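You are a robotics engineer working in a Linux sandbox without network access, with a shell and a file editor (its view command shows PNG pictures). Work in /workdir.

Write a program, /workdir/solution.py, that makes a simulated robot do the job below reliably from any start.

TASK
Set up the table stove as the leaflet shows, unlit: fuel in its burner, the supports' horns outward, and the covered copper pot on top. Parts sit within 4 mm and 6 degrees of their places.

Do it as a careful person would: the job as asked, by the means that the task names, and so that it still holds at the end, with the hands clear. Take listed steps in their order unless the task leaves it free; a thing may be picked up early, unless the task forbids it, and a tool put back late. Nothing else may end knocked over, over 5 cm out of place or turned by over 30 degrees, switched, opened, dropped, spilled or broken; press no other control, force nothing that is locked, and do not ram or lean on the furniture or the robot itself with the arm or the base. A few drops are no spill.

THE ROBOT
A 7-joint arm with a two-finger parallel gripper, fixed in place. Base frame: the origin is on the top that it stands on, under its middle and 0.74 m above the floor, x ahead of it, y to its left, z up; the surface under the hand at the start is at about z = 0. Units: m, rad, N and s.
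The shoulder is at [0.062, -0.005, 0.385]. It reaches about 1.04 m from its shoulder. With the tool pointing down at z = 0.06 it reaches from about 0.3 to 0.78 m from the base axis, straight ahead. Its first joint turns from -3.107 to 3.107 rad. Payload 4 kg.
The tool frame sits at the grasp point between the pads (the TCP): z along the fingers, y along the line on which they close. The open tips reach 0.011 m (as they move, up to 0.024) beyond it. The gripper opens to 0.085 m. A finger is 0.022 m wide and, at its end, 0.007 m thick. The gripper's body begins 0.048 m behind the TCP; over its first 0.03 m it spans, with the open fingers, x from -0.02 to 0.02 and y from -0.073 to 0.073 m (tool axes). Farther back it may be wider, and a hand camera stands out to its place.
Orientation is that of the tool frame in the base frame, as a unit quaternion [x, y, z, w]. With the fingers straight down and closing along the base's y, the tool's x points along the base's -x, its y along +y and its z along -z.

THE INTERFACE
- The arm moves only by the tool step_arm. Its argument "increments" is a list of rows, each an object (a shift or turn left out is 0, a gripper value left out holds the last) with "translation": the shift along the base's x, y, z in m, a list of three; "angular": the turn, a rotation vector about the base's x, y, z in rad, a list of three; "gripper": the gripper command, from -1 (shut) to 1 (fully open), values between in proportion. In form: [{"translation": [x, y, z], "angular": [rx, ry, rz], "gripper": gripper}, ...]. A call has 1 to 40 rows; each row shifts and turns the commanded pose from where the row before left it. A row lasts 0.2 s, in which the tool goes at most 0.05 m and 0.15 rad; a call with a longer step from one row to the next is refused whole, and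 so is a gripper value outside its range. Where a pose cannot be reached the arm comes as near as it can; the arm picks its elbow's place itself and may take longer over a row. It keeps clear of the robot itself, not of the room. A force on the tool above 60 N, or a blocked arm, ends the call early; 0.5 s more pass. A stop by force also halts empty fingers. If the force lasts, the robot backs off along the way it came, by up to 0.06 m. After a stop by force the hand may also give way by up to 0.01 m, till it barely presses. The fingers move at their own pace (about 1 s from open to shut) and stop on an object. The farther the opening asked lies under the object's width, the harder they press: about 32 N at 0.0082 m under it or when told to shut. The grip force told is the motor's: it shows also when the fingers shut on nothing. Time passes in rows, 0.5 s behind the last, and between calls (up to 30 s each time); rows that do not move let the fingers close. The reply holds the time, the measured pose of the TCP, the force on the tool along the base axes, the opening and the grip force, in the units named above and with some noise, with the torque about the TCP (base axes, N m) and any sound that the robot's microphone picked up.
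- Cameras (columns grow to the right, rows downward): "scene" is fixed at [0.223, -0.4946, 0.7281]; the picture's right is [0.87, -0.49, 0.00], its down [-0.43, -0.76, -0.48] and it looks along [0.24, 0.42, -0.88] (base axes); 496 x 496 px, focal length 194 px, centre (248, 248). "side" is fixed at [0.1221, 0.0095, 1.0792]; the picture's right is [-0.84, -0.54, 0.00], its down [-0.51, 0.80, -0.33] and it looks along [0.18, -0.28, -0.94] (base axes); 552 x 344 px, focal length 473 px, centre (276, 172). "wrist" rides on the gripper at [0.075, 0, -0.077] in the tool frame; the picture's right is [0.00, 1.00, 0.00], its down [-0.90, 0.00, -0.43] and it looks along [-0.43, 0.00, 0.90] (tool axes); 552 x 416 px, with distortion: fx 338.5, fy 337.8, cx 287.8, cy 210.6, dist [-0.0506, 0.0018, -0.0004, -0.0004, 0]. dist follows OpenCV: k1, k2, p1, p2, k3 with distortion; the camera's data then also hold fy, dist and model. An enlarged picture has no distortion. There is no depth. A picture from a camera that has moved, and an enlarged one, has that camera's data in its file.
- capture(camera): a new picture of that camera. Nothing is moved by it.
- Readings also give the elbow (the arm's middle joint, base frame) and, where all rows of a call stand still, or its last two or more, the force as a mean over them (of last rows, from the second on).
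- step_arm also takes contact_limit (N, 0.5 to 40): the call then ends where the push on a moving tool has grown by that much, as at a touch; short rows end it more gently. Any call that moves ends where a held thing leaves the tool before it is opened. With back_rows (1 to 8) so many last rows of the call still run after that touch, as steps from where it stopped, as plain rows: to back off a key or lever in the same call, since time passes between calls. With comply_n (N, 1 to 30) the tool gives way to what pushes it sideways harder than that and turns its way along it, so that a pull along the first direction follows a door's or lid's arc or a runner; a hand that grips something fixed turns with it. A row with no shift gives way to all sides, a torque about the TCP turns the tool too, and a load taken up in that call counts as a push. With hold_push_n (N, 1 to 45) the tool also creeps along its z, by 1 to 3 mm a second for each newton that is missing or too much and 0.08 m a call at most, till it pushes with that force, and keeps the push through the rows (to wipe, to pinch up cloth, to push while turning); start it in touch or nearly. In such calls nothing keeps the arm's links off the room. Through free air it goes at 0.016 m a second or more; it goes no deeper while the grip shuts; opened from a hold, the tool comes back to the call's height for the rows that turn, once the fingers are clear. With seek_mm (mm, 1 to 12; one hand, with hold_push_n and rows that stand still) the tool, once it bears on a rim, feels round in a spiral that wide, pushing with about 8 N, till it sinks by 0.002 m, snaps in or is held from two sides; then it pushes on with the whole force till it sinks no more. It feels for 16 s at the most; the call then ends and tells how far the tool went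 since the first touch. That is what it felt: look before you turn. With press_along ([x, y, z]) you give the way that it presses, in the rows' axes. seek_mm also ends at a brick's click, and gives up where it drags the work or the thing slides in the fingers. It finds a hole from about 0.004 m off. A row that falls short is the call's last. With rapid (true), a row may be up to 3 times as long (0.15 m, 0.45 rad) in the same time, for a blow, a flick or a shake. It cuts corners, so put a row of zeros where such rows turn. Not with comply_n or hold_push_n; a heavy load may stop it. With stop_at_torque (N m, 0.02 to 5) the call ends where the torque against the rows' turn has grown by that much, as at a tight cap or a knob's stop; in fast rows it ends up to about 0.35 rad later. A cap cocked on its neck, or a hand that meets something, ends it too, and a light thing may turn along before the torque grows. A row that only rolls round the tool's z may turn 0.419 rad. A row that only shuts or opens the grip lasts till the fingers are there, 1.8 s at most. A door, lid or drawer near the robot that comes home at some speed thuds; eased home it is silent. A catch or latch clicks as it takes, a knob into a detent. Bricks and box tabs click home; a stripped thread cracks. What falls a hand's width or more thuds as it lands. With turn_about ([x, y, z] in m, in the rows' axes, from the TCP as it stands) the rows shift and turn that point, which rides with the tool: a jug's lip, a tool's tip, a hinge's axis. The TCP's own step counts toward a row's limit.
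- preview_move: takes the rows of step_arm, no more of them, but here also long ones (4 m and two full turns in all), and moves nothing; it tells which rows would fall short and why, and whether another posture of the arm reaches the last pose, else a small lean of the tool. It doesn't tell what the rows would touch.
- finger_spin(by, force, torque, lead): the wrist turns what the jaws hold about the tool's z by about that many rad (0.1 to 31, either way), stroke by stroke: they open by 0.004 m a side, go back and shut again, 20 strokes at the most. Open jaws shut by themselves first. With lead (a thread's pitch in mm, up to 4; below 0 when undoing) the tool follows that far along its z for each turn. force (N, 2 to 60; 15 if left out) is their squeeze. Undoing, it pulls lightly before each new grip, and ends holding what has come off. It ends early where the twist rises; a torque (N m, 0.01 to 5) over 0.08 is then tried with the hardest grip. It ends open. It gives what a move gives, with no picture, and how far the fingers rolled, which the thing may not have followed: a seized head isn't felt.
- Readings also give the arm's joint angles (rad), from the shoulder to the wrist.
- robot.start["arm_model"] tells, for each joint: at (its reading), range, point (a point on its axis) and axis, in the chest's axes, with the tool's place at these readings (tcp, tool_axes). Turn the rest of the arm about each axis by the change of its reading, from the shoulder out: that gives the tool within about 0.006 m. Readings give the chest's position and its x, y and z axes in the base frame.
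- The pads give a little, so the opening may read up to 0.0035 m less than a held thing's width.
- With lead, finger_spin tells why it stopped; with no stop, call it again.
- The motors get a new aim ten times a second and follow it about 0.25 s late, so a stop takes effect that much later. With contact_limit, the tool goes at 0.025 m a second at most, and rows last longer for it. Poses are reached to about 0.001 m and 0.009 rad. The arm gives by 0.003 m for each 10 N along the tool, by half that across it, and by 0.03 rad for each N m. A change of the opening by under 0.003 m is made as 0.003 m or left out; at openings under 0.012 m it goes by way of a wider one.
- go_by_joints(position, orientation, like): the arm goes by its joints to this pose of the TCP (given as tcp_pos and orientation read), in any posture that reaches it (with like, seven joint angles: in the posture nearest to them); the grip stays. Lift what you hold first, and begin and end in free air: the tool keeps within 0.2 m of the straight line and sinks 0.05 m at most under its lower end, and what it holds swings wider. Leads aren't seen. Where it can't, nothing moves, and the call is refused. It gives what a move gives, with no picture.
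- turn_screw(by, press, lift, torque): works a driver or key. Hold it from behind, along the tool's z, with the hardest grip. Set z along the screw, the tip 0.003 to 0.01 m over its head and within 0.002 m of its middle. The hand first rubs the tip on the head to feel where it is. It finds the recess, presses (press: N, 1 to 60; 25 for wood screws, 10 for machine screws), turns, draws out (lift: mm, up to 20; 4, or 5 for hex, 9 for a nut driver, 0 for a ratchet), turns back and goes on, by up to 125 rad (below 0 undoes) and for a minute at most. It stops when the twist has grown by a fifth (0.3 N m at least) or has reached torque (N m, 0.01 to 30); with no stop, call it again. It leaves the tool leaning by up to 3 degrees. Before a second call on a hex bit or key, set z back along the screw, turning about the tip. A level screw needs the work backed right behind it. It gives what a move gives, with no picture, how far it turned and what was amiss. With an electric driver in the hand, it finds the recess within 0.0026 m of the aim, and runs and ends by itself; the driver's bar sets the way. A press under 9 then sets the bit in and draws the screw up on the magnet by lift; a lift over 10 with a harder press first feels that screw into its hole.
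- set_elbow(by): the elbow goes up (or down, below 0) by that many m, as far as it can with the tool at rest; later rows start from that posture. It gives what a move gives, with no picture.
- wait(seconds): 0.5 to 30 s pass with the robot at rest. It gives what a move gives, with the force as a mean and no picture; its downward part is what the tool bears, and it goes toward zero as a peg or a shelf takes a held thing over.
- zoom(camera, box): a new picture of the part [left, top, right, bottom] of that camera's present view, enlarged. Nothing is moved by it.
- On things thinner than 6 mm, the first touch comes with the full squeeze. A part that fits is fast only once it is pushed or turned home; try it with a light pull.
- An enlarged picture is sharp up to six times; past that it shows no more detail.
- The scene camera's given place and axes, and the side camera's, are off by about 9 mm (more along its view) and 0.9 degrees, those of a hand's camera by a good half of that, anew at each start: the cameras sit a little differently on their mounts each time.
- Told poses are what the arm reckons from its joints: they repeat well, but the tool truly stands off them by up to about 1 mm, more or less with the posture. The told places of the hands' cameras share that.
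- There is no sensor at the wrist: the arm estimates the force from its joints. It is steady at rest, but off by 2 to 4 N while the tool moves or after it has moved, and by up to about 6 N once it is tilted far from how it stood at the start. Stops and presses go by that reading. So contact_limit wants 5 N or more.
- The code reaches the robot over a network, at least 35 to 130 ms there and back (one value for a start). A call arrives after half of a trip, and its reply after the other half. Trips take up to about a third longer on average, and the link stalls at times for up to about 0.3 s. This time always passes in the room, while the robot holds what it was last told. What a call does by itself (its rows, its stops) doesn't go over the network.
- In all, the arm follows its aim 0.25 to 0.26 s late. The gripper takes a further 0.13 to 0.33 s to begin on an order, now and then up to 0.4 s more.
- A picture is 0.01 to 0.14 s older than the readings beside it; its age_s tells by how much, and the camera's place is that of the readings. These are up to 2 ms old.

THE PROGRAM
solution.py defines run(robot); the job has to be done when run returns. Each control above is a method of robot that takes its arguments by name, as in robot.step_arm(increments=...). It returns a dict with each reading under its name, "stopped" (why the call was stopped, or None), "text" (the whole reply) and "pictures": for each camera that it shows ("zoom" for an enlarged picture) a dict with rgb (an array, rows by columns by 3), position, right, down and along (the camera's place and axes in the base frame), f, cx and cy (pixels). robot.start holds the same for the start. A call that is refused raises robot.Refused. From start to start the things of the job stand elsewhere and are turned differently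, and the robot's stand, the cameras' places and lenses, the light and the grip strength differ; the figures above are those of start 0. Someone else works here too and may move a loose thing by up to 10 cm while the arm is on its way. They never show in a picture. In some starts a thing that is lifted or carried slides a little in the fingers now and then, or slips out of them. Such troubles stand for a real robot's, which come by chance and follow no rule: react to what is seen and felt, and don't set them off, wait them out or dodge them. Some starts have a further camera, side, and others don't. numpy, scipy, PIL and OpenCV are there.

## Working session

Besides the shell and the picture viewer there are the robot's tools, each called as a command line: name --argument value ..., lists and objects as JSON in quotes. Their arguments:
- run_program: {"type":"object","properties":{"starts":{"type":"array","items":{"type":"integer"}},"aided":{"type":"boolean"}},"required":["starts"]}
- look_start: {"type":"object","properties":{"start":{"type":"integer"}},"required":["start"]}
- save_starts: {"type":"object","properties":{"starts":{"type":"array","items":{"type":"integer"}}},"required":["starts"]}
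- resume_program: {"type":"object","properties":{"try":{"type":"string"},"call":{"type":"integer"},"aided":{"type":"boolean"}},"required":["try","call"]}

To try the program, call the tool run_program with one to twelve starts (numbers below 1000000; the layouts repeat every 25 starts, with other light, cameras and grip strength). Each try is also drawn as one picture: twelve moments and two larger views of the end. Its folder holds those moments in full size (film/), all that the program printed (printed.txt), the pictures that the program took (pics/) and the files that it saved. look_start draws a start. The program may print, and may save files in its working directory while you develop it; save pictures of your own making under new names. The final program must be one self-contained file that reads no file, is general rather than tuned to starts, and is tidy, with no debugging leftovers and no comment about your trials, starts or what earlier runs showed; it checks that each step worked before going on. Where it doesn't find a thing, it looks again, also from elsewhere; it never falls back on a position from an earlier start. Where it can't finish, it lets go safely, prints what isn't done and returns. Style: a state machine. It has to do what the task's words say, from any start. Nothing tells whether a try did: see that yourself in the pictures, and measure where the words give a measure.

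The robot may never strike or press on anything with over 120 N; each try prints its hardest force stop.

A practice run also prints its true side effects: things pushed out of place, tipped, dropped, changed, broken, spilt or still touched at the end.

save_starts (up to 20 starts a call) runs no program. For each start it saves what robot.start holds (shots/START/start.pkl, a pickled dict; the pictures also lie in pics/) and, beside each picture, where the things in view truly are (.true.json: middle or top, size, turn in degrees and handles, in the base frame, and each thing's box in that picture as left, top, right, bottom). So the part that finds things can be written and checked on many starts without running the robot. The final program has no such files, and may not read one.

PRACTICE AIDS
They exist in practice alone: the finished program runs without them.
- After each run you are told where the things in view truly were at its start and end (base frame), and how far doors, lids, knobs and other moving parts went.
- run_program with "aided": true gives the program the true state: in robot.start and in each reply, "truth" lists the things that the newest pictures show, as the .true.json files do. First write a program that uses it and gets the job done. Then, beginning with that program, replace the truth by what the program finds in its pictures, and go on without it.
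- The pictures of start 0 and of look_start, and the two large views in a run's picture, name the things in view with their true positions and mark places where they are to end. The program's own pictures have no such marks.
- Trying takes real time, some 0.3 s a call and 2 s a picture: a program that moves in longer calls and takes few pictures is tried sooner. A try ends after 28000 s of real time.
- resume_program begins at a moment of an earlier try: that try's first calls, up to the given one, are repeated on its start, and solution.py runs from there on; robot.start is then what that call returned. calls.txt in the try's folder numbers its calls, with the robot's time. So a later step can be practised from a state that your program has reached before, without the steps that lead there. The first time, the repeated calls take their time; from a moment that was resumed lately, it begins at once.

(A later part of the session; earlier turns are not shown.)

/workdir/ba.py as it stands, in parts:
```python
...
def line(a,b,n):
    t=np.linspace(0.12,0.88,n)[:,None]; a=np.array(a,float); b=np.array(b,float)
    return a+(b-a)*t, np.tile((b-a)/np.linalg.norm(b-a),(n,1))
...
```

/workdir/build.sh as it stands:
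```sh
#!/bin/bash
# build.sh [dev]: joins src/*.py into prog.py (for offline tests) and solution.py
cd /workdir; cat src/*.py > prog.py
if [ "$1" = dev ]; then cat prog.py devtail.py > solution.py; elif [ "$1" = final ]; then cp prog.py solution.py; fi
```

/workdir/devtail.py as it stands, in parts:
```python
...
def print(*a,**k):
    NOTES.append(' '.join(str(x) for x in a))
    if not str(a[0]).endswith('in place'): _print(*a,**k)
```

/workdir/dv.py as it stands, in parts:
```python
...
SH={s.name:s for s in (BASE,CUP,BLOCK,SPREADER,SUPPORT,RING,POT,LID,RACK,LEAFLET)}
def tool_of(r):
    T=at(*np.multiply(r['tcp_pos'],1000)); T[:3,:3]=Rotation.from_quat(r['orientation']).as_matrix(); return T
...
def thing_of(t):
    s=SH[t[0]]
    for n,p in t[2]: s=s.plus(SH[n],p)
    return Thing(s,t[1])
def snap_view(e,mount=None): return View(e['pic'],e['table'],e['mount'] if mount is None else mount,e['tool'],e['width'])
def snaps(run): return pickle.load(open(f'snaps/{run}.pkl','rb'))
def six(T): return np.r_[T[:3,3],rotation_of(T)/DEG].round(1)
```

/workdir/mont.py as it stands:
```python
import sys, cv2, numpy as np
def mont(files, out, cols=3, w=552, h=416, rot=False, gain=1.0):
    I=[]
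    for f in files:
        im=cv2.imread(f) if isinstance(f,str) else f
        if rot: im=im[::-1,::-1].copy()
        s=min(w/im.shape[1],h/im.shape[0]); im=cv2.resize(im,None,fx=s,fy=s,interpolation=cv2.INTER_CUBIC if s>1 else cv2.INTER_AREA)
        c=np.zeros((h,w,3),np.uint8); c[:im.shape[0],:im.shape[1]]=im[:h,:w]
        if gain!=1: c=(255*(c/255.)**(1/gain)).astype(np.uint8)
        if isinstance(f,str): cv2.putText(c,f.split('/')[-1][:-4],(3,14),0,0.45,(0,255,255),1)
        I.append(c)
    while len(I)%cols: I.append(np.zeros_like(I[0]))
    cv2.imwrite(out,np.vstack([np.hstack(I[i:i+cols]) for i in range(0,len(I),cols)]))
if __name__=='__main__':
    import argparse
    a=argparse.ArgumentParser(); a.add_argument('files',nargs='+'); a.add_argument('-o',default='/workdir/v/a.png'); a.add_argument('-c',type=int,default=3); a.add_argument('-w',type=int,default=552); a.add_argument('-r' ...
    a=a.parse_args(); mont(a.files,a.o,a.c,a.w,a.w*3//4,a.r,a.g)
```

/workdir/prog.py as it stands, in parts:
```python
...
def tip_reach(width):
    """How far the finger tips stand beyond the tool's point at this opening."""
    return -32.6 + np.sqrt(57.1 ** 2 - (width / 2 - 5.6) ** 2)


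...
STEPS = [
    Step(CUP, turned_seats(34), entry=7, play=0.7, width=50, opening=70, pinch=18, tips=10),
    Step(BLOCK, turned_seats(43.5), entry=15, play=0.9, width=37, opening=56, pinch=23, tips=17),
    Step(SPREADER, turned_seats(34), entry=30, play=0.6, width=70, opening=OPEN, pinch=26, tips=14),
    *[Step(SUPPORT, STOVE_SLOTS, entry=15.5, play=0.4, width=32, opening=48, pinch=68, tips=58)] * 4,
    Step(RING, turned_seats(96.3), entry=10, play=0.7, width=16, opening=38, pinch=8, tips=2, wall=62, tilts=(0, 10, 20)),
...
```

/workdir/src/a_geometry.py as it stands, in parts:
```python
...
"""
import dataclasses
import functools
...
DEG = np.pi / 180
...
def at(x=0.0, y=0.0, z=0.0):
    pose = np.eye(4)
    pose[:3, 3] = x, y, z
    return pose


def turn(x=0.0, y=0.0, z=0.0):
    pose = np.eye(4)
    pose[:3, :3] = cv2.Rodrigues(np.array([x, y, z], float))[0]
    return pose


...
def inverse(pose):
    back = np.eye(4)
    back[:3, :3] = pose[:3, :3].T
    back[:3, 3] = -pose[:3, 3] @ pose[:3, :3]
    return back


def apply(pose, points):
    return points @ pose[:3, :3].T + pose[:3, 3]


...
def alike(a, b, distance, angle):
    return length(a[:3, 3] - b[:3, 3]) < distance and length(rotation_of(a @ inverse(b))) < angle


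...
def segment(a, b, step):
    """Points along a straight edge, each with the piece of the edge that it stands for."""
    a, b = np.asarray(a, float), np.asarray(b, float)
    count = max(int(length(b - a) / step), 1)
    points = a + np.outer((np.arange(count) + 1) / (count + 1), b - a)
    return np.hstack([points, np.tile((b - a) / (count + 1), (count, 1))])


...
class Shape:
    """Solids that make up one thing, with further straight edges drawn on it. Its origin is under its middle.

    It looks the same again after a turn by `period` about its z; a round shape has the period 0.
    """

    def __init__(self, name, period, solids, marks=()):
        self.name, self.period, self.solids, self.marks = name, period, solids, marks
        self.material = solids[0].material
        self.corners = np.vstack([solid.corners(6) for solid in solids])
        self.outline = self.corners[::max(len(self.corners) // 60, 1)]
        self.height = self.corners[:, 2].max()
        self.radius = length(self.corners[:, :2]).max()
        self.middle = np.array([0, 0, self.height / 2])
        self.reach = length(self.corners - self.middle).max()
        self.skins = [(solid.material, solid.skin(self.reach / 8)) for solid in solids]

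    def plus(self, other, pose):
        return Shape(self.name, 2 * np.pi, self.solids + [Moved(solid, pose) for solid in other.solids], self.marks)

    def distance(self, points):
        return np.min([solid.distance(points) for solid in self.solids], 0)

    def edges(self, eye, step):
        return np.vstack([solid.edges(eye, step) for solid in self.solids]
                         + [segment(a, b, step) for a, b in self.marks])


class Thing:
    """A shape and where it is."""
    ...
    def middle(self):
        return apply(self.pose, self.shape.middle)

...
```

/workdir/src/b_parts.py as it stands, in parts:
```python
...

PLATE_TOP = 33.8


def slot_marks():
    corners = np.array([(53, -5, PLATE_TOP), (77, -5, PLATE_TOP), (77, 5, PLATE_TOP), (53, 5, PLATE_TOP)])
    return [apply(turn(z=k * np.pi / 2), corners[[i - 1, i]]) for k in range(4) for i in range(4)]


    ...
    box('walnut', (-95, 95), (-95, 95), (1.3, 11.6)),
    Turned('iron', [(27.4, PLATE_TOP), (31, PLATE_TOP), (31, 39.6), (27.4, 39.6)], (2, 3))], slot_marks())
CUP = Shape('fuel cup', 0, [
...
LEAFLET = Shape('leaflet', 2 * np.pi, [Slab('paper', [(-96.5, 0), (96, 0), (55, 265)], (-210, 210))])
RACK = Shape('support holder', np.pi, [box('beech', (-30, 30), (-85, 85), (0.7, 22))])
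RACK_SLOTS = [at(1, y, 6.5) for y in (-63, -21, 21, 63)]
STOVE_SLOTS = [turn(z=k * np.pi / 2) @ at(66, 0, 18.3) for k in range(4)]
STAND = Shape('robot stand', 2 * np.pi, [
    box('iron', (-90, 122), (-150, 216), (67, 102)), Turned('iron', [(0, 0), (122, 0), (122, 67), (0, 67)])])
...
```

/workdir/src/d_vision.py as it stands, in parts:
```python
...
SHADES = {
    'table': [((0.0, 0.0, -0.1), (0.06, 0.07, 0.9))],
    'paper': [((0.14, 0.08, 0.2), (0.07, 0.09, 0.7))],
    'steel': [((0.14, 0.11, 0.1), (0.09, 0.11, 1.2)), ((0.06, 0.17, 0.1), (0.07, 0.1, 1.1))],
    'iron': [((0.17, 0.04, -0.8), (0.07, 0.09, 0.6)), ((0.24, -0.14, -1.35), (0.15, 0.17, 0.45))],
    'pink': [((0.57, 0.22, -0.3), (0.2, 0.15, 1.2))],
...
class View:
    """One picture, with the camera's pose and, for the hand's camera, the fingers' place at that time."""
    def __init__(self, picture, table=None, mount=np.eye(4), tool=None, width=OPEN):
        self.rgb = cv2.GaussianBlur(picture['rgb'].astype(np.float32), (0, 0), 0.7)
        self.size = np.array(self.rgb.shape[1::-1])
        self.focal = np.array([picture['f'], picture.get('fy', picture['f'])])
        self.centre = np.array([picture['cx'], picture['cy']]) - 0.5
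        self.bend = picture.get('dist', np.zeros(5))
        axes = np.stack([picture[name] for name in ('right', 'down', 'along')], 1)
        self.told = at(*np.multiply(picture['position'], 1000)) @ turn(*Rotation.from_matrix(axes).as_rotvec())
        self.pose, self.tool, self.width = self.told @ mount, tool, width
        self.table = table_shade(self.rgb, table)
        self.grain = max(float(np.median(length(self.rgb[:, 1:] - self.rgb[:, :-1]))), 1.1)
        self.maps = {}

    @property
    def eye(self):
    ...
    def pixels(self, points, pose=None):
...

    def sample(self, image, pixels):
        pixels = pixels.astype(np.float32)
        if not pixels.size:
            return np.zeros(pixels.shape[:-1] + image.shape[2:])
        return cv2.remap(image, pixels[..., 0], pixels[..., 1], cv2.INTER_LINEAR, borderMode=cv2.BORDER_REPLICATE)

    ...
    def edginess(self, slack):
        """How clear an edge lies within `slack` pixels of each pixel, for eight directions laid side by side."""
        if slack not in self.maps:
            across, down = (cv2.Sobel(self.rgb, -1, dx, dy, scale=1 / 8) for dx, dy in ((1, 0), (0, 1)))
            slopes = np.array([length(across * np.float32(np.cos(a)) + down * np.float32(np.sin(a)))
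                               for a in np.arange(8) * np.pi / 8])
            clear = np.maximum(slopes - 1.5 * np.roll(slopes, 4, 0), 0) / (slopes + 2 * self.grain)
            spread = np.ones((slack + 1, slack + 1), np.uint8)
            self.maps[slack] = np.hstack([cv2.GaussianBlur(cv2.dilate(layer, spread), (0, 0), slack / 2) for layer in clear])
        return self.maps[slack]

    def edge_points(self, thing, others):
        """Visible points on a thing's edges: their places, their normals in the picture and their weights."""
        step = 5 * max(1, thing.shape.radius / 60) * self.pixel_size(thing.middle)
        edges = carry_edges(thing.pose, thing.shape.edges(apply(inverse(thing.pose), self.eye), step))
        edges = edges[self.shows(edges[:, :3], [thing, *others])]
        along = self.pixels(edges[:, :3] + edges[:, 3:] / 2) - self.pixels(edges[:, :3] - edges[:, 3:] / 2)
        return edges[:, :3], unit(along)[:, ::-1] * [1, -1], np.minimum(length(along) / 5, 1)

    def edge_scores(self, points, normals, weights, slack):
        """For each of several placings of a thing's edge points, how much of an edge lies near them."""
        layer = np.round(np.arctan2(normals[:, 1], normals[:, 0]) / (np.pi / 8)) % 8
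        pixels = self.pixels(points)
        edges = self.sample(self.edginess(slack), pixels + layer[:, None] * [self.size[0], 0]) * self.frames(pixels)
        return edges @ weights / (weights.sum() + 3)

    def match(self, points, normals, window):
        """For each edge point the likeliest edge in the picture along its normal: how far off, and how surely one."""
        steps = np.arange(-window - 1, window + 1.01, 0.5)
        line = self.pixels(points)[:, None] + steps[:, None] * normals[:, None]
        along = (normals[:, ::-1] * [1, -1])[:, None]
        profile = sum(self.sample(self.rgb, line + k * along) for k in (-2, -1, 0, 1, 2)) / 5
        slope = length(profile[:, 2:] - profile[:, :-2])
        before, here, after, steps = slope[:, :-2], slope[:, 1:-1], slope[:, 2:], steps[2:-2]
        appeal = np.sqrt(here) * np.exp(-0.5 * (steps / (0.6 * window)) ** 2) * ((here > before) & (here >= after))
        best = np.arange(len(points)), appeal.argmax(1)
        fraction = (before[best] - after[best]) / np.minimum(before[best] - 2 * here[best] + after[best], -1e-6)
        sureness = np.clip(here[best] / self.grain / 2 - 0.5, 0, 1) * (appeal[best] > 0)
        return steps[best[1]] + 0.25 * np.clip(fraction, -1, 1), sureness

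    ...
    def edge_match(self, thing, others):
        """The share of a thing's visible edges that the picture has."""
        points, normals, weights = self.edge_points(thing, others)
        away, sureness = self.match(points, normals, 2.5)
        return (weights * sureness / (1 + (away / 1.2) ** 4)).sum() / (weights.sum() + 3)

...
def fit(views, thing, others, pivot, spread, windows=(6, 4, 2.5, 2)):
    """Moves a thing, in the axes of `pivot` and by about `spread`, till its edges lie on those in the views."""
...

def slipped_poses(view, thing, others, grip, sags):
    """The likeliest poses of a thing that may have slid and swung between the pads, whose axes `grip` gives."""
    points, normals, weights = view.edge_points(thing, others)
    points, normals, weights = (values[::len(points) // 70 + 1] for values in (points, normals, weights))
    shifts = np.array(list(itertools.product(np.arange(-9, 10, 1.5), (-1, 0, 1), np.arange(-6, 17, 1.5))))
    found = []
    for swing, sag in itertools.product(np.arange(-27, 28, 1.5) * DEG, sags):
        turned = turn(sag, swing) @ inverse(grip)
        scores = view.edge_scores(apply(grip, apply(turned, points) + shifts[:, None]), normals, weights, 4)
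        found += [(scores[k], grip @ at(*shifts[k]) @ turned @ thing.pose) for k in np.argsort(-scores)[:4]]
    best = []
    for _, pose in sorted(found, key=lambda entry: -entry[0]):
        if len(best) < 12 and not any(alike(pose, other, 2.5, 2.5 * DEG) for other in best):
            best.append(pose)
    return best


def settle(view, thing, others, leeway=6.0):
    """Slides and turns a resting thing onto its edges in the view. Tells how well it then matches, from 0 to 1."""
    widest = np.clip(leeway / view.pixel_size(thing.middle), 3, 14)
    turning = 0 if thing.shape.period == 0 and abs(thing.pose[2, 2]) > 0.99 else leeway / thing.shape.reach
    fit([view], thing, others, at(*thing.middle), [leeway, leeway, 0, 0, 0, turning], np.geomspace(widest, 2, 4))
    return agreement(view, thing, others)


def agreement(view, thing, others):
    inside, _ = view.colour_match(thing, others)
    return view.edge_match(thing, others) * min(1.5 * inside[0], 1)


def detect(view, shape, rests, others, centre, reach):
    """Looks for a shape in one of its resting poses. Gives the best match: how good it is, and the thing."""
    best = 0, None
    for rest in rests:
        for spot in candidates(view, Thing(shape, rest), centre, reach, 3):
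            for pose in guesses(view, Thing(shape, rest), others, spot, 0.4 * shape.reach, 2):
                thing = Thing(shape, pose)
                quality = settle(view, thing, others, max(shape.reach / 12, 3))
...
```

```bash
cd /workdir && python3 - <<'E'
def sub(f,a,b):
    s=open(f).read(); assert s.count(a)==1,(f,a,s.count(a)); open(f,'w').write(s.replace(a,b))
sub('src/a_geometry.py','import dataclasses','import copy\nimport dataclasses')
sub('src/a_geometry.py','''    """Solids that make up one thing, with further straight edges drawn on it. Its origin is under its middle.
''','''    """Solids that make up one thing, and the corners of the holes in its top. Its origin is under its middle.
''')
sub('src/a_geometry.py','''solids, marks=()):
        self.name, self.period, self.solids, self.marks = name, period, solids, marks''','''solids, holes=()):
        self.name, self.period, self.solids, self.holes = name, period, solids, holes''')
sub('src/a_geometry.py','other.solids], self.marks)','other.solids], self.holes)')
sub('src/a_geometry.py','[segment(a, b, step) for a, b in self.marks])','[segment(hole[k - 1], hole[k], step) for hole in self.holes for k in range(4)])')
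sub('src/b_parts.py','''PLATE_TOP = 33.8


def slot_marks():
    corners = np.array([(53, -5, PLATE_TOP), (77, -5, PLATE_TOP), (77, 5, PLATE_TOP), (53, 5, PLATE_TOP)])
    return [apply(turn(z=k * np.pi / 2), corners[[i - 1, i]]) for k in range(4) for i in range(4)]
''','''PLATE_TOP, RACK_TOP = 33.8, 22.0
RACK_SLOTS = [at(1, y, 6.5) for y in (-63, -21, 21, 63)]
STOVE_SLOTS = [turn(z=k * np.pi / 2) @ at(66, 0, 18.3) for k in range(4)]


def openings(slots):
    return [apply(slot, np.array([(-13, -5, 15.5), (11, -5, 15.5), (11, 5, 15.5), (-13, 5, 15.5)])) for slot in slots]
''')
sub('src/b_parts.py','slot_marks())','openings(STOVE_SLOTS))')
sub('src/b_parts.py','''(0.7, 22))])
RACK_SLOTS = [at(1, y, 6.5) for y in (-63, -21, 21, 63)]
STOVE_SLOTS = [turn(z=k * np.pi / 2) @ at(66, 0, 18.3) for k in range(4)]
''','''(0.7, RACK_TOP))], openings(RACK_SLOTS))
''')
sub('src/d_vision.py','''        self.maps = {}

''','''        self.heed = np.ones(self.rgb.shape[:2], np.float32)
        self.maps = {}

''')
sub('src/d_vision.py','''    def sample(self, image''','''    def muting(self, things, *covers):
        """A copy of the view that pays no heed to the edges and holes of these things, where the covers leave them bare."""
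        view = copy.copy(self)
        view.heed, view.maps = self.heed.copy(), {key: image for key, image in self.maps.items() if key in SHADES}
        for thing in things:
            points, normals, _ = self.edge_points(thing, [*covers, *(other for other in things if other is not thing)])
            reach = normals[:, ::-1] * [1, -1] * 3 * max(1, thing.shape.radius / 60)
            lines = np.stack([self.pixels(points) - reach, self.pixels(points) + reach], 1)
            cv2.polylines(view.heed, lines.round().astype(np.int32), False, 0, 4)
            for hole in thing.shape.holes:
                cv2.fillConvexPoly(view.heed, self.pixels(apply(thing.pose, hole)).round().astype(np.int32), 0)
        return view

    def sample(self, image''')
sub('src/d_vision.py','''0), 0) / (slopes + 2 * self.grain)''','''0), 0) / (slopes + 2 * self.grain) * self.heed''')
sub('src/d_vision.py','''        appeal = np.sqrt(here) * np.exp(-0.5 * (steps / (0.6 * window)) ** 2) * ((here > before) & (here >= after))
''','''        peaks = (here > before) & (here >= after) & (self.sample(self.heed, line[:, 2:-2]) > 0.5)
        appeal = np.sqrt(here) * np.exp(-0.5 * (steps / (0.6 * window)) ** 2) * peaks
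''')
s=open('src/d_vision.py').read()
a=s.index('def slipped_poses'); b=s.index('def settle')
s=s[:a]+'''def slipped_poses(view, thing, others, grip, sags):
    """The likeliest poses of a thing that may have slid down and swung between the pads, whose axes `grip` gives."""
    points, normals, weights = view.edge_points(thing, others)
    points, normals, weights = (values[::len(points) // 90 + 1] for values in (points, normals, weights))
    shifts = np.array(list(itertools.product([0], (-1, 0, 1), np.arange(-6, 19, 1.0))))
    found = []
    for swing, sag in itertools.product(np.arange(-33, 34, 1.5) * DEG, sags):
        turned = turn(sag, swing) @ inverse(grip)
        scores = view.edge_scores(apply(grip, apply(turned, points) + shifts[:, None]), normals, weights, 4)
        found += [(scores[k], grip @ at(*shifts[k]) @ turned @ thing.pose) for k in np.argsort(-scores)[:4]]
    best = []
    for _, pose in sorted(found, key=lambda entry: -entry[0]):
        if len(best) < 8 and not any(alike(pose, other, 2, 2.5 * DEG) for other in best):
            best.append(pose)
    return best


def fit_held(view, part, others, pads, by_wall):
    """Corrects the pose of a part between the pads. It counts as slid or swung only where the picture plainly says so."""
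    grip = pads @ turn(y=np.arctan2(-pads[2, 0], -pads[2, 2]))
    seating = np.array([0, 0.8, 0, 0.02, 0, 0.02])

    def refined(pose, spread):
        thing = fit([view], Thing(part.shape, pose), others, grip, spread, (5, 3, 2))
        return view.edge_match(thing, others), thing.pose

    kept, pose = refined(part.pose, seating)
    trials = [pose]
    if kept < 0.8:
        trials += slipped_poses(view, Thing(part.shape, pose), others, grip, np.arange(-3, 4, 1.5) * DEG if by_wall else [0])
    slid, moved = max((refined(trial, seating + [0, 0, 1, 0, 0.03, 0]) for trial in trials), key=lambda entry: entry[0])
    part.pose = moved if slid > kept + 0.1 else pose
    fit_held.log = kept, slid, moved
    return max(kept, slid)


'''+s[b:]
open('src/d_vision.py','w').write(s)
E
./build.sh; cat > t_hold.py <<'E'
from dv import *
import glob,os
ONLY=sys.argv[1] if len(sys.argv)>1 else ''
ST={s.shape.name:s for s in STEPS}; R={}
def sequences():
    for f in sorted(glob.glob('snaps/*.pkl')):
        run=os.path.basename(f)[:-4]
        for e in snaps(run):
            if e['hold'] is not None and e['state'] in('pick','place') and ONLY in e['step']: yield run,e
for run,e in sequences():
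    if e['first']: hold=e['hold']; n=0
    n+=1
    if n>3: continue
    v=snap_view(e); T=[thing_of(t) for t in e['things']]; part=Thing(SH[e['step']],e['tool']@hold)
    stove=[t for t in T if t.shape.name=='stove base'][0]; rack=[t for t in T if t.shape.name=='support holder']
    if e['state']=='place': fit([v],stove,[part],stove.pose@at(z=PLATE_TOP),[2,2,1,.004,.004,.01])
    t0=time.time()
    m=fit_held(v.muting([stove]+rack,part),part,T,e['tool']@at(z=tip_reach(e['width'])-10),ST[e['step']].wall)
    kept,slid,moved=fit_held.log; P=at(z=15); d=six(inverse(P)@inverse(e['tool'])@part.pose@inverse(hold)@P); dm=six(inverse(P)@inverse(e['tool'])@moved@inverse(hold)@P)
    hold=inverse(e['tool'])@part.pose
    R.setdefault(e['step'],[]).append([kept,slid-kept,*np.abs(d),time.time()-t0])
    if slid>kept+.06 or np.abs(d).max()>1.5: print(run,e['i'],e['step'],n,'%.2f %.2f'%(kept,slid),d if slid<kept+.1 else 'SLID',dm)
for k,r in R.items(): print(k,len(r),'median',np.median(r,0),'min kept',np.min(r,0)[0].round(2))
E
python3 t_hold.py
```

```text
013_start14 32 fuel cup 2 0.50 0.72 SLID [-0.  -0.7  0.7  0.3 -0.5 -0. ]
013_start14 34 fuel cup 3 0.61 0.71 SLID [-0.   0.2 -0.3 -0.2 -0.5 -0. ]
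013_start22 29 fuel cup 1 0.53 0.78 SLID [-0.1  0.4  0.8 -0.9  0.3 -0.2]
013_start22 35 fuel cup 3 0.38 0.70 SLID [ 0.   0.   0.4 -0.6  2.  -0.2]
013_start22 51 fuel block 1 0.52 0.95 SLID [ 0.   0.8 -1.  -0.2 -0.1 -0. ]
013_start22 54 fuel block 2 0.58 0.78 SLID [ 0.   0.2  0.8  0.3 -0.1 -0.2]
013_start22 56 fuel block 3 0.63 0.70 [-0.  -0.1 -0.   0.1 -0.  -0.1] [ 0.  -0.2 -0.1  0.4  1.2 -0.2]
013_start22 72 flame spreader 1 0.56 0.65 [-0.   0.6 -0.  -0.2 -0.   0. ] [-0.5  0.7 -0.4 -0.2 -2.8  0. ]
013_start22 76 flame spreader 2 0.50 0.68 SLID [-0.1  0.5 -0.6 -0.1  0.2  0.2]
013_start22 94 pot support 1 0.72 0.84 SLID [ 0.  -0.4 -0.5  0.6 -0.   0.5]
013_start22 100 pot support 3 0.62 0.69 [-0.   0.3 -0.   0.1 -0.  -0.1] [0.  0.3 0.5 0.1 0.4 0.2]
013_start22 123 pot support 2 0.15 0.90 SLID [-0.   2.  -0.9 -0.  -0.2  0.4]
013_start22 143 pot support 1 0.56 0.66 [ 0.  -0.4 -0.   0.4 -0.   0.1] [-0.  -0.4 -0.7  0.4 -0.8  0.3]
013_start22 148 pot support 2 0.32 0.69 SLID [-0.  -0.5 -2.8  0.2 -1.1  0.3]
013_start22 150 pot support 3 0.57 0.64 [ 0.  -0.1 -0.   0.1 -0.   0.3] [-0.1 -0.1 -0.8  0.4 -3.4  0.1]
013_start22 172 pot support 2 0.17 0.81 SLID [ 0.6  1.3 -3.3  0.3 -0.8  0.3]
013_start22 192 trivet ring 1 0.50 0.90 SLID [ 0.1 -2.3 -0.3 -0.3  0.1  0.4]
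013_start22 214 copper pot 1 0.46 0.90 SLID [ 0.  -0.7  1.1 -1.5  0.4  0.1]
013_start22 237 wooden pot lid 1 0.64 0.85 SLID [ 0.  -1.  -0.6  0.3 -0.1  0.1]
013_start22 252 wooden pot lid 1 0.79 0.89 [-0.  -0.7 -0.  -0.  -0.   0. ] [-0.1 -1.1  0.  -0.4 -0.4 -0. ]
013_start22 256 wooden pot lid 2 0.29 0.60 SLID [-0.2 -0.1 -1.5 -0.  -5.5  0. ]
013_start4 28 fuel cup 1 0.49 0.74 SLID [ 0.1 -1.7  0.2 -0.4 -0.   0.3]
013_start4 32 fuel cup 2 0.71 0.77 [ 0.   0.6 -0.  -0.1  0.  -0. ] [-0.3  0.3 -1.1 -0.   2.6 -0. ]
013_start4 34 fuel cup 3 0.63 0.76 SLID [ 0.2 -0.7  0.5  0.2 -0.6  0.1]
013_start4 50 fuel block 1 0.47 0.83 SLID [ 0.  -1.4  1.  -0.   0.2  0.1]
013_start4 53 fuel block 2 0.31 0.63 SLID [-0.2 -0.3 -1.7  0.  -5.3  0. ]
013_start4 55 fuel block 3 0.58 0.68 [-0.   0.3 -0.  -0.   0.   0.2] [ 0.   0.4  0.1 -0.3  0.7  0.2]
013_start4 72 flame spreader 1 0.65 0.76 SLID [-0.  -1.  -0.3 -0.2  0.4 -0.3]
013_start4 76 flame spreader 2 0.40 0.66 SLID [ 0.1 -0.8  0.8 -0.5 -0.2  0.3]
013_start4 127 pot support 1 0.67 0.84 SLID [-0.  -0.5 -0.6  0.3 -0.6  0.4]
013_start4 132 pot support 2 0.31 0.75 SLID [ 0.1 -1.3  2.  -0.5  0.9 -0.1]
013_start4 153 pot support 1 0.65 0.73 [ 0.  -0.4 -0.   0.3  0.   0.1] [ 0.  -0.4 -0.3  0.3  0.3  0.5]
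013_start4 158 pot support 2 0.49 0.79 SLID [ 0.   1.5  0.5 -0.5  0.3  0. ]
013_start4 160 pot support 3 0.66 0.73 [ 0.  -0.1 -0.  -0.1  0.  -0.1] [ 0.  -0.1  0.3  0.   0.4  0.2]
013_start4 179 pot support 1 0.72 0.80 [ 0.  -0.1 -0.   0.1 -0.   0.5] [-0.  -0.1  0.   0.2 -0.7  0.8]
013_start4 185 pot support 2 0.27 0.56 SLID [ 0.1  0.3  2.8 -0.2  3.4  0.2]
013_start4 205 trivet ring 1 0.47 0.67 SLID [-0.5  1.8  2.5  0.1 -1.7  1. ]
013_start4 209 trivet ring 2 0.26 0.88 SLID [ -0.4  -2.3   1.1  -1.3 -20.5  -0.9]
013_start4 229 copper pot 1 0.28 0.77 SLID [-0.3 -2.1  1.6  1.   0.7  0.7]
013_start4 256 wooden pot lid 2 0.53 0.70 SLID [-0.1 -0.4 -0.9  0.5 -2.2 -0. ]
013_start4 258 wooden pot lid 3 0.37 0.84 SLID [ 0.1  0.1  1.1 -0.5  2.1  0.1]
013_start5 29 fuel cup 1 0.60 0.69 [ 0.   0.1 -0.  -0.  -0.  -0. ] [ 0.1  0.2  0.2  0.4 -0.  -0.3]
013_start5 54 fuel block 2 0.39 0.63 SLID [ 0.1  0.3  0.7 -0.3 -0.2 -0. ]
013_start5 56 fuel block 3 0.55 0.62 [-0.   0.1 -0.  -0.  -0.   0.1] [-0.3 -0.  -2.1 -0.1  4.6  0.1]
013_start5 72 flame spreader 1 0.61 0.68 [-0.   0.1 -0.  -0.   0.   0. ] [-0.2 -0.1 -0.4  0.1 -1.  -0. ]
013_start5 96 pot support 1 0.70 0.82 SLID [-0.1  0.9 -0.3  0.4 -0.6  0.1]
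013_start5 119 pot support 1 0.69 0.81 SLID [-0.1  1.  -0.3  0.5 -0.7 -0.2]
013_start5 124 pot support 2 0.47 0.90 SLID [-0.3  0.1 -1.1  0.9 -0.8  0.4]
013_start5 145 pot support 1 0.65 0.79 SLID [-0.   0.9 -0.   0.6 -0.7 -0.2]
013_start5 149 pot support 2 0.65 0.71 [ 0.  -0.8 -0.   0.   0.   0.3] [ 0.  -0.9  0.1  0.1  0.8  0.7]
013_start5 174 pot support 2 0.53 0.84 SLID [-0.  -1.1 -0.8  0.8 -0.7  0.1]
013_start5 218 copper pot 1 0.43 0.91 SLID [ 0.1 -0.1  0.1  2.  -0.2  0.1]
013_start5 241 wooden pot lid 1 0.63 0.82 SLID [-0.   0.2 -0.2 -0.1 -0.6 -0. ]
013_start5 245 wooden pot lid 2 0.46 0.63 SLID [ 0.  -0.4  0.4 -0.7  0.9 -0. ]
013_start6 34 fuel cup 3 0.60 0.80 SLID [-0.2  0.1 -0.4 -0.2 -0.4  0.2]
013_start6 50 fuel block 1 0.71 0.81 [-0.   0.7 -0.  -0.3 -0.   0. ] [-0.1  0.9 -0.2 -0.  -0.7 -0.1]
013_start6 55 fuel block 3 0.53 0.84 SLID [-0.2  0.1 -0.6  0.3 -0.8 -0. ]
013_start6 75 flame spreader 2 0.60 0.74 SLID [-0.1 -0.8 -0.3  0.   0.3  0.2]
013_start6 94 pot support 1 0.63 0.69 [ 0.   0.6 -0.   0.1  0.   0.3] [-0.   0.6 -0.4  0.1 -0.4  0.6]
013_start6 98 pot support 2 0.32 0.85 SLID [-0.   1.4 -1.3  0.1 -0.3 -0. ]
013_start6 123 pot support 2 0.41 0.85 SLID [ 0.3  1.1  1.6  0.5 -1.6  0.3]
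013_start6 161 pot support 2 0.44 0.77 SLID [ 0.  -1.   1.7  0.9  0.2  0.4]
013_start6 163 pot support 3 0.83 0.89 [ 0.   0.2 -0.   0.2 -0.   0.2] [-0.   0.1 -0.3  0.1 -0.2  0.4]
013_start6 186 pot support 2 0.25 0.88 SLID [-0.1 -1.2 -2.9  0.8 -1.1  0.2]
013_start6 208 trivet ring 1 0.14 0.36 SLID [ 3.2  1.2 17.5 -3.2 -8.3 -0.2]
013_start6 259 copper pot 1 0.26 0.67 SLID [ 0.   1.9  1.6 -1.4 -0.   0.1]
013_start6 287 wooden pot lid 2 0.26 0.43 SLID [ 0.1  1.4 -3.9 -0.6  2.8  0. ]
013_start6 289 wooden pot lid 3 0.27 0.79 SLID [-0.4  0.9  3.8 -2.6 -2.6 -0.2]
014_start101 28 fuel cup 1 0.68 0.82 SLID [-0.3  0.4  0.8  0.5  0.   0.2]
014_start101 32 fuel cup 2 0.37 0.64 SLID [ -2.6   0.2   4.8  -0.1 -12.2  -0. ]
014_start101 34 fuel cup 3 0.72 0.87 SLID [ 2.8 -0.8 -5.1 -0.1 12.1 -0.1]
014_start101 54 fuel block 1 0.47 0.85 SLID [ 0.1  0.2 -0.7 -0.1 -1.   0. ]
014_start101 57 fuel block 2 0.21 0.73 SLID [-0.4 -0.   2.2  0.2  1.4  0. ]
014_start101 59 fuel block 3 0.61 0.70 [ 0.  -0.5 -0.   0.1 -0.   0. ] [-0.3 -0.   1.4  0.2 -0.2  0. ]
014_start101 75 flame spreader 1 0.48 0.76 SLID [-0.  -0.8  0.9 -0.4  0.   0. ]
014_start101 82 flame spreader 3 0.54 0.73 SLID [ 0.  -0.6 -0.8  0.2 -0.  -0.3]
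014_start101 108 pot support 1 0.74 0.85 SLID [ 0.   0.7  0.4  0.2 -0.3 -0.1]
014_start101 113 pot support 2 0.48 0.85 SLID [-0.2 -1.  -0.9  0.2 -0.5  0.5]
014_start101 136 pot support 2 0.43 0.80 SLID [-0.3 -0.4 -1.3 -0.8 -1.1 -0. ]
014_start101 138 pot support 3 0.46 0.72 SLID [ 0.2 -0.2  0.9 -0.1 -0.2 -0.2]
014_start101 157 pot support 1 0.69 0.78 [-0.  -1.  -0.   0.4 -0.  -0. ] [-0.1 -1.7 -0.1 -0.5 -0.8 -0.2]
014_start101 162 pot support 2 0.48 0.78 SLID [-0.2 -0.8 -0.8 -0.9 -0.9  0.1]
014_start101 185 pot support 2 0.72 0.87 SLID [-0.1  1.  -0.3 -1.  -1.6 -0.1]
014_start101 228 copper pot 1 0.41 0.93 SLID [ 0.  -0.6  1.  -1.6  0.3 -0.4]
014_start101 251 wooden pot lid 1 0.64 0.82 SLID [-0.1 -1.1  0.3  0.4  1.5  0.2]
014_start101 258 wooden pot lid 3 0.58 0.75 SLID [ 0.1 -0.4 -0.2 -0.3  0.7  0.1]
014_start103 42 fuel cup 1 0.65 0.82 SLID [-0.1 -0.8  0.6  1.   0.4  0.2]
014_start103 45 fuel cup 2 0.72 0.84 SLID [ 0.1 -0.3 -0.6 -0.9 -0.6 -0.1]
014_start103 71 fuel block 3 0.78 0.88 [ 0.  -0.3 -0.   0.3 -0.   0. ] [ 0.3 -0.6 -1.7 -0.3  0.4 -0. ]
014_start103 91 flame spreader 2 0.62 0.73 SLID [ 0.2 -0.3 -0.7 -0.   0.3 -0.2]
014_start103 116 pot support 2 0.36 0.72 SLID [ 0.  -1.   4.6  0.3  0.4  0.6]
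014_start107 29 fuel cup 1 0.37 0.72 SLID [ 0.3  0.8  0.6  0.2  0.5 -0.1]
014_start108 32 fuel cup 2 0.61 0.69 [ 0.   0.1 -0.   0.5 -0.   0.4] [-0.3 -0.1  1.   0.1 -2.1  0.3]
014_start108 34 fuel cup 3 0.60 0.77 SLID [-0.2 -0.2  1.  -0.2 -1.7  0.2]
014_start108 51 fuel block 1 0.72 0.79 [ 0.  -0.6 -0.   0.3  0.   0. ] [ 0.1 -0.8 -0.5  0.6  1.   0.1]
014_start108 73 flame spreader 1 0.62 0.73 SLID [-0.  -0.7  0.4  0.1 -0.1  0.2]
014_start108 77 flame spreader 2 0.51 0.65 SLID [ 0.  -0.  -0.9  0.3 -0.  -0.4]
014_start108 79 flame spreader 3 0.57 0.63 [ 0.   0.  -0.  -0.1 -0.  -0.1] [-0.1  0.3 -0.3 -0.3 -0.7 -0.2]
014_start108 99 pot support 2 0.51 0.64 SLID [-0.  -1.  -0.7 -0.1 -0.1 -0. ]
014_start108 101 pot support 3 0.44 0.64 SLID [ 0.   0.1  0.7  0.3  0.3 -0.2]
014_start108 123 pot support 2 0.55 0.81 SLID [-0.  -0.3 -0.9  0.1 -0.3  0.3]
014_start108 145 pot support 2 0.25 0.80 SLID [-0.1  1.5 -1.5  0.3 -1.   0.4]
014_start108 147 pot support 3 0.46 0.64 SLID [ 0.  -0.   1.  -0.1  0.5  0.1]
014_start108 167 pot support 2 0.39 0.70 SLID [-0.  -0.1 -1.8  0.3 -0.7  0.4]
014_start108 200 trivet ring 1 0.50 0.83 SLID [-0.1  1.8 -0.5  0.4 -0.2  0. ]
014_start108 224 copper pot 1 0.44 0.88 SLID [ 0.  -0.1  0.9 -1.3 -0.   0.4]
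014_start108 251 wooden pot lid 2 0.43 0.65 SLID [-0.1 -0.4 -1.4  0.8 -3.7  0. ]
014_start109 29 fuel cup 1 0.31 0.78 SLID [-0.4 -0.9 -0.9 -0.1 -0.3 -0. ]
014_start109 34 fuel cup 3 0.69 0.80 SLID [ 0.1 -0.1  0.2  0.1 -0.   0.2]
014_start109 50 fuel block 1 0.79 0.90 SLID [-0.1 -0.6 -0.3  0.1 -0.8  0. ]
014_start109 85 flame spreader 1 0.44 0.65 SLID [ 0.1 -0.6  0.5  0.  -0.3  0.1]
014_start109 89 flame spreader 2 0.57 0.68 SLID [-0.1  0.2 -0.5 -0.1  0.2  0. ]
014_start109 108 pot support 1 0.65 0.77 SLID [-0.1  0.9 -0.2 -0.  -0.7 -0.1]
014_start109 112 pot support 2 0.63 0.85 SLID [-0.1  0.2 -0.7  0.6 -0.   0.5]
014_start109 129 pot support 1 0.64 0.78 SLID [-0.1  1.  -0.3  0.5 -0.9  0.1]
014_start109 134 pot support 2 0.49 0.87 SLID [-0.2 -1.  -0.9  0.8 -0.3  0.3]
014_start109 155 pot support 1 0.63 0.76 SLID [-0.1  0.6 -0.4  0.2 -0.9  0.3]
014_start109 159 pot support 2 0.39 0.75 SLID [0.2 0.4 0.8 0.4 1.2 0.3]
014_start11 53 fuel block 1 0.67 0.96 SLID [ 0.   0.6 -0.8 -0.1  0.1 -0. ]
014_start11 58 fuel block 3 0.69 0.87 SLID [-0.   0.1  0.6 -0.2  0.  -0.1]
014_start11 78 flame spreader 2 0.72 0.83 SLID [ 0.2  0.6 -0.3 -0.3  0.8  0.2]
014_start11 95 pot support 1 0.55 0.73 SLID [ 0.   1.4  0.1  0.7  1.3 -0. ]
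014_start11 100 pot support 2 0.63 0.71 [-0.  -0.1 -0.  -0.4 -0.   0. ] [-0.  -0.3  0.6 -0.7 -0.4 -0.2]
014_start11 174 pot support 1 0.48 0.76 SLID [ 0.   1.5  0.6  0.   0.1 -0.3]
014_start11 179 pot support 2 0.52 0.88 SLID [ 0.  -0.1 -1.9  0.5 -0.9  0.4]
014_start11 249 pot support 1 0.43 0.60 SLID [-0.   1.4  0.3  0.5  0.9 -0.3]
014_start11 253 pot support 2 0.49 0.69 SLID [-0.2 -1.3  0.9  0.6  0.5  0.1]
014_start11 255 pot support 3 0.61 0.70 [-0.  -0.3 -0.   0.2  0.  -0.2] [ 0.1 -0.2 -0.8 -0.2 -1.  -0. ]
014_start11 274 pot support 1 0.76 0.83 [-0.  -0.4 -0.  -0.2 -0.   0.2] [ 0.  -0.9  0.2 -0.6 -0.1  0.1]
014_start11 279 pot support 2 0.38 0.73 SLID [ 0.9  1.2  4.2  0.4 -0.  -0.2]
014_start11 281 pot support 3 0.60 0.67 [-0.  -0.2 -0.  -0.1 -0.   0. ] [-0.  -0.2 -0.2 -0.1  0.5 -0.1]
014_start110 41 fuel cup 1 0.69 0.85 SLID [-0.2  0.7  0.9 -0.5 -1.1 -0.2]
014_start110 44 fuel cup 2 0.71 0.80 [ 0.  -0.1 -0.   0.2  0.   0.3] [ 0.2 -0.  -0.6  0.4  0.4  0.3]
014_start110 62 fuel block 1 0.53 0.77 SLID [ 0.5  1.  -2.   0.1 -0.1  0.1]
014_start110 65 fuel block 2 0.73 0.80 [-0.   0.2 -0.   0.2 -0.  -0.2] [-0.1  0.2  0.7  0.4 -0.3 -0.1]
014_start110 67 fuel block 3 0.78 0.85 [-0.  -0.2 -0.   0.4 -0.  -0.2] [-0.2 -0.4  0.7  0.2 -0.2 -0.2]
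014_start110 85 flame spreader 1 0.80 0.87 [ 0.   0.6 -0.  -0.3 -0.  -0.1] [ 0.1  0.7 -0.4 -0.4  0.1  0.1]
014_start110 91 flame spreader 3 0.76 0.84 [-0.  -0.1 -0.   0.7  0.  -0.1] [-0.1 -0.   0.4  0.4 -0.1 -0.2]
014_start110 109 pot support 1 0.65 0.75 SLID [-0.   0.2 -0.7  0.1 -0.5  0.3]
014_start110 134 pot support 1 0.53 0.81 SLID [-0.   0.1 -1.1  0.4 -1.1  0.2]
014_start110 139 pot support 2 0.39 0.88 SLID [ 0.   0.2  1.5 -0.1  0.8  0.2]
014_start110 160 pot support 1 0.53 0.74 SLID [ 0.   0.2 -1.1  0.6 -0.6  0.1]
014_start110 164 pot support 2 0.23 0.65 SLID [ 0.   1.5  1.3 -0.2  1.1  0.4]
014_start110 166 pot support 3 0.59 0.86 SLID [-0.1 -0.5 -1.1 -0.  -0.6 -0. ]
014_start110 219 pot support 1 0.59 0.78 SLID [-0.   0.1 -1.   0.3 -0.6  0.1]
014_start110 224 pot support 2 0.41 0.87 SLID [0.  1.  1.  0.  0.7 0. ]
014_start110 226 pot support 3 0.65 0.73 [-0.   0.2 -0.  -0.   0.   0. ] [ 0.   0.2 -0.1 -0.   0.5  0.1]
014_start110 266 copper pot 1 0.44 0.89 SLID [ 0.   0.7  0.6 -1.6 -0.1 -0.4]
014_start113 28 fuel cup 1 0.65 0.73 [ 0.   0.9 -0.   0.2 -0.   0.1] [ 0.1  0.9 -0.4  0.1  1.   0.1]
014_start113 31 fuel cup 2 0.43 0.75 SLID [ 0.3 -0.9 -1.1 -0.3  1.1  0.1]
014_start113 51 fuel block 1 0.68 0.95 SLID [ 0.3 -0.9 -1.2  0.3 -0.1 -0. ]
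014_start113 54 fuel block 2 0.76 0.91 SLID [-0.1  0.2  0.6 -0.4  0.5  0.2]
014_start113 56 fuel block 3 0.82 0.94 SLID [ 0.1 -0.3 -0.7  0.2 -0.3 -0.2]
014_start113 84 flame spreader 3 0.59 0.68 [ 0.   0.2 -0.  -0.2  0.  -0.3] [ 0.1  0.1 -0.5  0.   0.4 -0.5]
014_start113 104 pot support 2 0.73 0.80 [-0.  -0.2 -0.  -0.1 -0.   0.3] [ 0.  -0.2 -0.4 -0.1 -0.5  0.1]
014_start113 106 pot support 3 0.54 0.66 SLID [ 0.   0.3 -0.6 -0.   0.  -0.1]
014_start113 126 pot support 2 0.45 0.81 SLID [ 0.   1.2  0.7 -0.3  0.4  0. ]
014_start113 128 pot support 3 0.65 0.71 [ 0.  -0.1 -0.   0.2 -0.   0.2] [ 0.  -0.2 -0.2  0.1  0.5  0.4]
014_start113 151 pot support 2 0.63 0.82 SLID [ 0.   0.9 -0.9 -0.  -0.2  0. ]
014_start113 153 pot support 3 0.59 0.69 [-0.   0.  -0.   0.2  0.  -0.1] [ 0.   0.1 -0.6  0.2  0.5  0.3]
014_start113 252 pot support 1 0.61 0.74 SLID [ 0.  -0.4 -0.5 -0.1  0.1  0.3]
014_start113 257 pot support 2 0.11 0.88 SLID [-0.   2.   3.8  0.3 -0.4 -0. ]
014_start113 277 trivet ring 1 0.37 0.72 SLID [ 0.2 -0.4 -1.5  0.5  0.5  1.5]
014_start113 281 trivet ring 2 0.38 0.57 SLID [-0.8  0.2  3.6  1.1 -1.5 -0.3]
014_start113 283 trivet ring 3 0.58 0.83 SLID [ 0.4  0.3 -1.9 -1.9  1.2 -1. ]
014_start113 300 copper pot 1 0.41 0.76 SLID [-0.3 -0.4  1.3  2.1  0.6  0.6]
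014_start113 327 wooden pot lid 2 0.52 0.66 SLID [ 0.  -0.6 -0.  -0.1  1.  -0.1]
014_start115 29 fuel cup 1 0.68 0.84 SLID [-0.2  1.3  1.  -0.3 -1.4 -0.1]
014_start115 34 fuel cup 3 0.73 0.83 [ 0.  -0.1 -0.   0.2  0.   0.4] [ 0.2  0.  -0.7 -0.   0.3  0.2]
014_start115 65 fuel block 2 0.53 0.80 SLID [ 0.   0.1  0.7  0.   0.1 -0.1]
014_start115 67 fuel block 3 0.74 0.85 SLID [ 0.   0.5 -0.6  0.1  0.3  0. ]
014_start115 84 flame spreader 1 0.52 0.80 SLID [-0.1  1.9 -0.1 -0.2 -0.6 -0.3]
014_start115 107 pot support 1 0.71 0.78 [ 0.   0.7 -0.  -0.1 -0.  -0. ] [ 0.1  0.9  0.2  0.1  0.5 -0.3]
014_start115 112 pot support 2 0.62 0.85 SLID [ 0.2 -1.3  0.5  0.2 -0.7  0. ]
014_start115 114 pot support 3 0.67 0.80 SLID [-0.1 -0.3 -0.4 -0.   0.9 -0.2]
014_start115 136 pot support 2 0.67 0.82 SLID [-0.2  0.2 -0.4  0.1 -1.4 -0.3]
014_start115 183 pot support 2 0.59 0.90 SLID [-0.1 -1.2 -0.6 -0.1 -0.5 -0.2]
014_start115 243 copper pot 1 0.44 0.95 SLID [ 0.   1.4  0.7 -1.4  0.3  0.3]
014_start115 266 wooden pot lid 1 0.68 0.86 SLID [ 0.1  0.1 -0.2 -0.9  0.9 -0.4]
014_start115 271 wooden pot lid 2 0.43 0.75 SLID [-0.1 -1.   0.1 -0.7 -1.4 -0.2]
014_start115 273 wooden pot lid 3 0.64 0.79 SLID [ 0.  -0.1 -0.1  0.4  0.9  0.1]
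014_start116 34 fuel cup 2 0.47 0.80 SLID [-0.1 -1.4 -0.5 -0.1  0.1  0.1]
014_start116 36 fuel cup 3 0.58 0.79 SLID [ 0.1  0.5  0.4 -0.  -0.1  0.2]
014_start116 52 fuel block 1 0.73 0.80 [-0.   0.  -0.   0.1  0.  -0. ] [ 0.1 -0.1  0.4 -0.1 -0.1  0. ]
014_start116 55 fuel block 2 0.68 0.82 SLID [-0.1 -0.2 -0.4 -0.2 -0.5  0. ]
014_start116 73 flame spreader 1 0.62 0.70 [ 0.  -0.1 -0.  -0.2 -0.  -0. ] [-0.2 -0.1 -0.5 -0.  -1.3 -0. ]
014_start116 96 pot support 1 0.54 0.71 SLID [ 0.  -1.2  0.  -1.3  0.3  0.3]
014_start116 100 pot support 2 0.63 0.86 SLID [-0.  -0.  -0.8  0.2 -0.7  0.1]
014_start116 102 pot support 3 0.53 0.71 SLID [0.  0.2 0.7 0.2 0.5 0. ]
014_start116 119 pot support 1 0.46 0.68 SLID [-0.  -1.5 -0.3 -0.9 -0.3 -0.1]
014_start116 123 pot support 2 0.44 0.82 SLID [-0.   0.8 -1.   0.  -0.8 -0.5]
014_start116 125 pot support 3 0.65 0.72 [ 0.  -0.4 -0.   0.1 -0.   0. ] [ 0.  -0.4 -0.3  0.2  0.2 -0.2]
014_start116 142 pot support 1 0.52 0.73 SLID [-0.   1.  -0.7  0.5 -0.9  0.3]
014_start116 147 pot support 2 0.59 0.91 SLID [ 0.  -0.8 -0.9 -0.  -0.   0.5]
014_start116 168 pot support 1 0.67 0.79 SLID [-0.  -1.5 -0.  -1.  -0.9 -0.2]
014_start116 174 pot support 2 0.35 0.74 SLID [ 0.   1.6 -0.5  0.2  0.3 -0.6]
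014_start116 195 trivet ring 1 0.25 0.86 SLID [ 0.2  1.6  0.6  0.7 -0.5  0.5]
014_start116 218 copper pot 1 0.18 0.91 SLID [-0.   1.8  0.9 -1.2 -0.2  0.3]
014_start116 242 wooden pot lid 1 0.36 0.69 SLID [-0.   0.2 -0.4  0.1 -2.2  0. ]
014_start116 246 wooden pot lid 2 0.36 0.65 SLID [ 0.1  0.4  0.2  0.1  2.  -0.1]
014_start14 29 fuel cup 1 0.58 0.76 SLID [ 0.   0.8 -0.4  0.2  0.5  0.1]
014_start14 32 fuel cup 2 0.44 0.70 SLID [ 0.  -0.7  0.6  0.2 -0.7 -0.1]
014_start14 53 fuel block 2 0.76 0.86 SLID [-0.  -0.5 -0.3 -0.2 -0.2  0. ]
014_start14 72 flame spreader 1 0.59 0.65 [ 0.   0.4 -0.  -0.5 -0.  -0. ] [ 0.   0.4  0.8 -0.   0.3 -0. ]
014_start14 79 flame spreader 3 0.53 0.65 SLID [-0.1 -0.   0.2  0.4 -0.5 -0.4]
014_start14 94 pot support 1 0.73 0.80 [ 0.  -0.5 -0.   0.1  0.   0.2] [ 0.1 -0.5  0.3  0.1  1.   0.1]
014_start14 99 pot support 2 0.59 0.79 SLID [-0.2 -1.1 -0.4 -0.5 -1.  -0.1]
014_start14 118 pot support 1 0.75 0.82 [-0.  -0.7 -0.  -0.1  0.   0.2] [-0.  -0.8 -0.1 -0.1 -0.8  0.2]
014_start14 123 pot support 2 0.73 0.82 [ 0.   0.2 -0.   0.2  0.   0.1] [-0.1  0.2 -0.3  0.3 -0.9 -0. ]
014_start14 125 pot support 3 0.64 0.74 SLID [-0.1 -0.2 -0.3 -0.1 -0.3  0. ]
014_start14 146 pot support 2 0.60 0.73 SLID [-0.1  1.1 -0.6  0.2  0.5 -0.6]
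014_start14 148 pot support 3 0.55 0.63 [-0.   0.2 -0.   0.3  0.  -0.1] [0.1 0.1 0.4 0.2 0.1 0. ]
014_start14 164 pot support 1 0.80 0.89 [ 0.  -0.7 -0.  -0.4 -0.  -0. ] [-0.1 -0.7 -0.3 -0.4 -0.4 -0.1]
014_start14 168 pot support 2 0.47 0.90 SLID [-0.3  0.1 -0.9 -0.4 -1.1 -0.7]
014_start14 170 pot support 3 0.67 0.80 SLID [-0.  -0.  -0.3 -0.   0.3 -0.5]
014_start14 212 copper pot 1 0.38 0.96 SLID [ 0.  -1.9  0.2  1.5  0.6  0.8]
014_start14 233 wooden pot lid 1 0.54 0.68 SLID [-0.2  0.1 -0.3 -0.1  0.8 -0. ]
014_start14 238 wooden pot lid 2 0.54 0.72 SLID [ 0.2 -0.3  0.4  0.1 -0.1  0.1]
014_start14 240 wooden pot lid 3 0.59 0.72 SLID [-0.2 -0.  -0.2 -0.1 -0.3  0. ]
fuel cup 46 median [0.68 0.1  0.   0.4  0.1  0.2  0.   0.1  0.48] min kept 0.31
fuel block 43 median [0.72 0.09 0.   0.3  0.   0.2  0.   0.   0.37] min kept 0.21
flame spreader 42 median [0.65 0.06 0.   0.3  0.   0.2  0.   0.1  0.69] min kept 0.4
pot support 156 median [0.63 0.09 0.   0.4  0.   0.2  0.   0.2  0.55] min kept 0.11
trivet ring 35 median [0.84 0.02 0.   0.3  0.   0.2  0.   0.3  0.2 ] min kept 0.14
copper pot 33 median [0.79 0.02 0.   0.4  0.   0.1  0.   0.2  0.83] min kept 0.18
wooden pot lid 34 median [0.59 0.15 0.   0.25 0.15 0.25 0.45 0.   0.82] min kept 0.26
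```

```bash
cd /workdir && cat > t.py <<'E'
from dv import *
for run in ('013_start22','014_start110'):
    L=pickle.load(open(f'runs/{run}/log.pkl','rb')); cam=inverse(tool_of(L[0][2]))@View(L[0][2]['pictures']['wrist']).told
    print(six(cam), L[2][2].keys(), L[2][2]['text'][:300])
    D={}
    for e in snaps(run):
        p=e['pic']; told=at(*np.multiply(p['position'],1000))@turn(*Rotation.from_matrix(np.stack([p[n] for n in('right','down','along')],1)).as_rotvec())
        d=six(inverse(e['tool'])@told@inverse(cam)); D.setdefault(L[e['i']-1][0],[]).append(d)
        if e['i'] in(123,148,172,164,139): print(e['i'],d)
    for k,d in D.items(): print(k,np.abs(d).mean(0),np.abs(d).max(0))
print(p['position'],p['right'],p.get('age_s'))
E
python3 t.py
```

```text
[ 76.   -0.3 -79.8 -20.  -20.   88.4] dict_keys(['stopped', 'text', 'taken', 'pictures']) taken
123 [ 1.4  1.5 -0.2 -0.  -0.  -0. ]
148 [ 0.2 -0.7 -0.  -0.  -0.   0. ]
172 [-0.5  0.8 -0.1  0.   0.   0.1]
go_by_joints [1.05 0.78 0.24 0.03 0.06 0.04] [2.4 1.9 0.6 0.1 0.1 0.1]
step_arm [1.13 0.78 0.19 0.05 0.07 0.04] [2.3 1.8 0.6 0.1 0.2 0.1]
[ 76.5   0.4 -80.4 -20.  -19.9  88.4] dict_keys(['stopped', 'text', 'taken', 'pictures']) taken
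139 [ 1.  -0.9  0.   0.  -0.2  0.1]
164 [ 0.3  0.5  0.3 -0.  -0.  -0. ]
go_by_joints [0.57 0.54 0.16 0.06 0.09 0.03] [1.3 1.4 0.5 0.2 0.3 0.1]
step_arm [0.53 0.54 0.21 0.07 0.08 0.02] [2.1 1.3 0.7 0.3 0.3 0.1]
[ 0.41 -0.46  0.32] [-0.25 -0.97 -0.  ] 0.048
```

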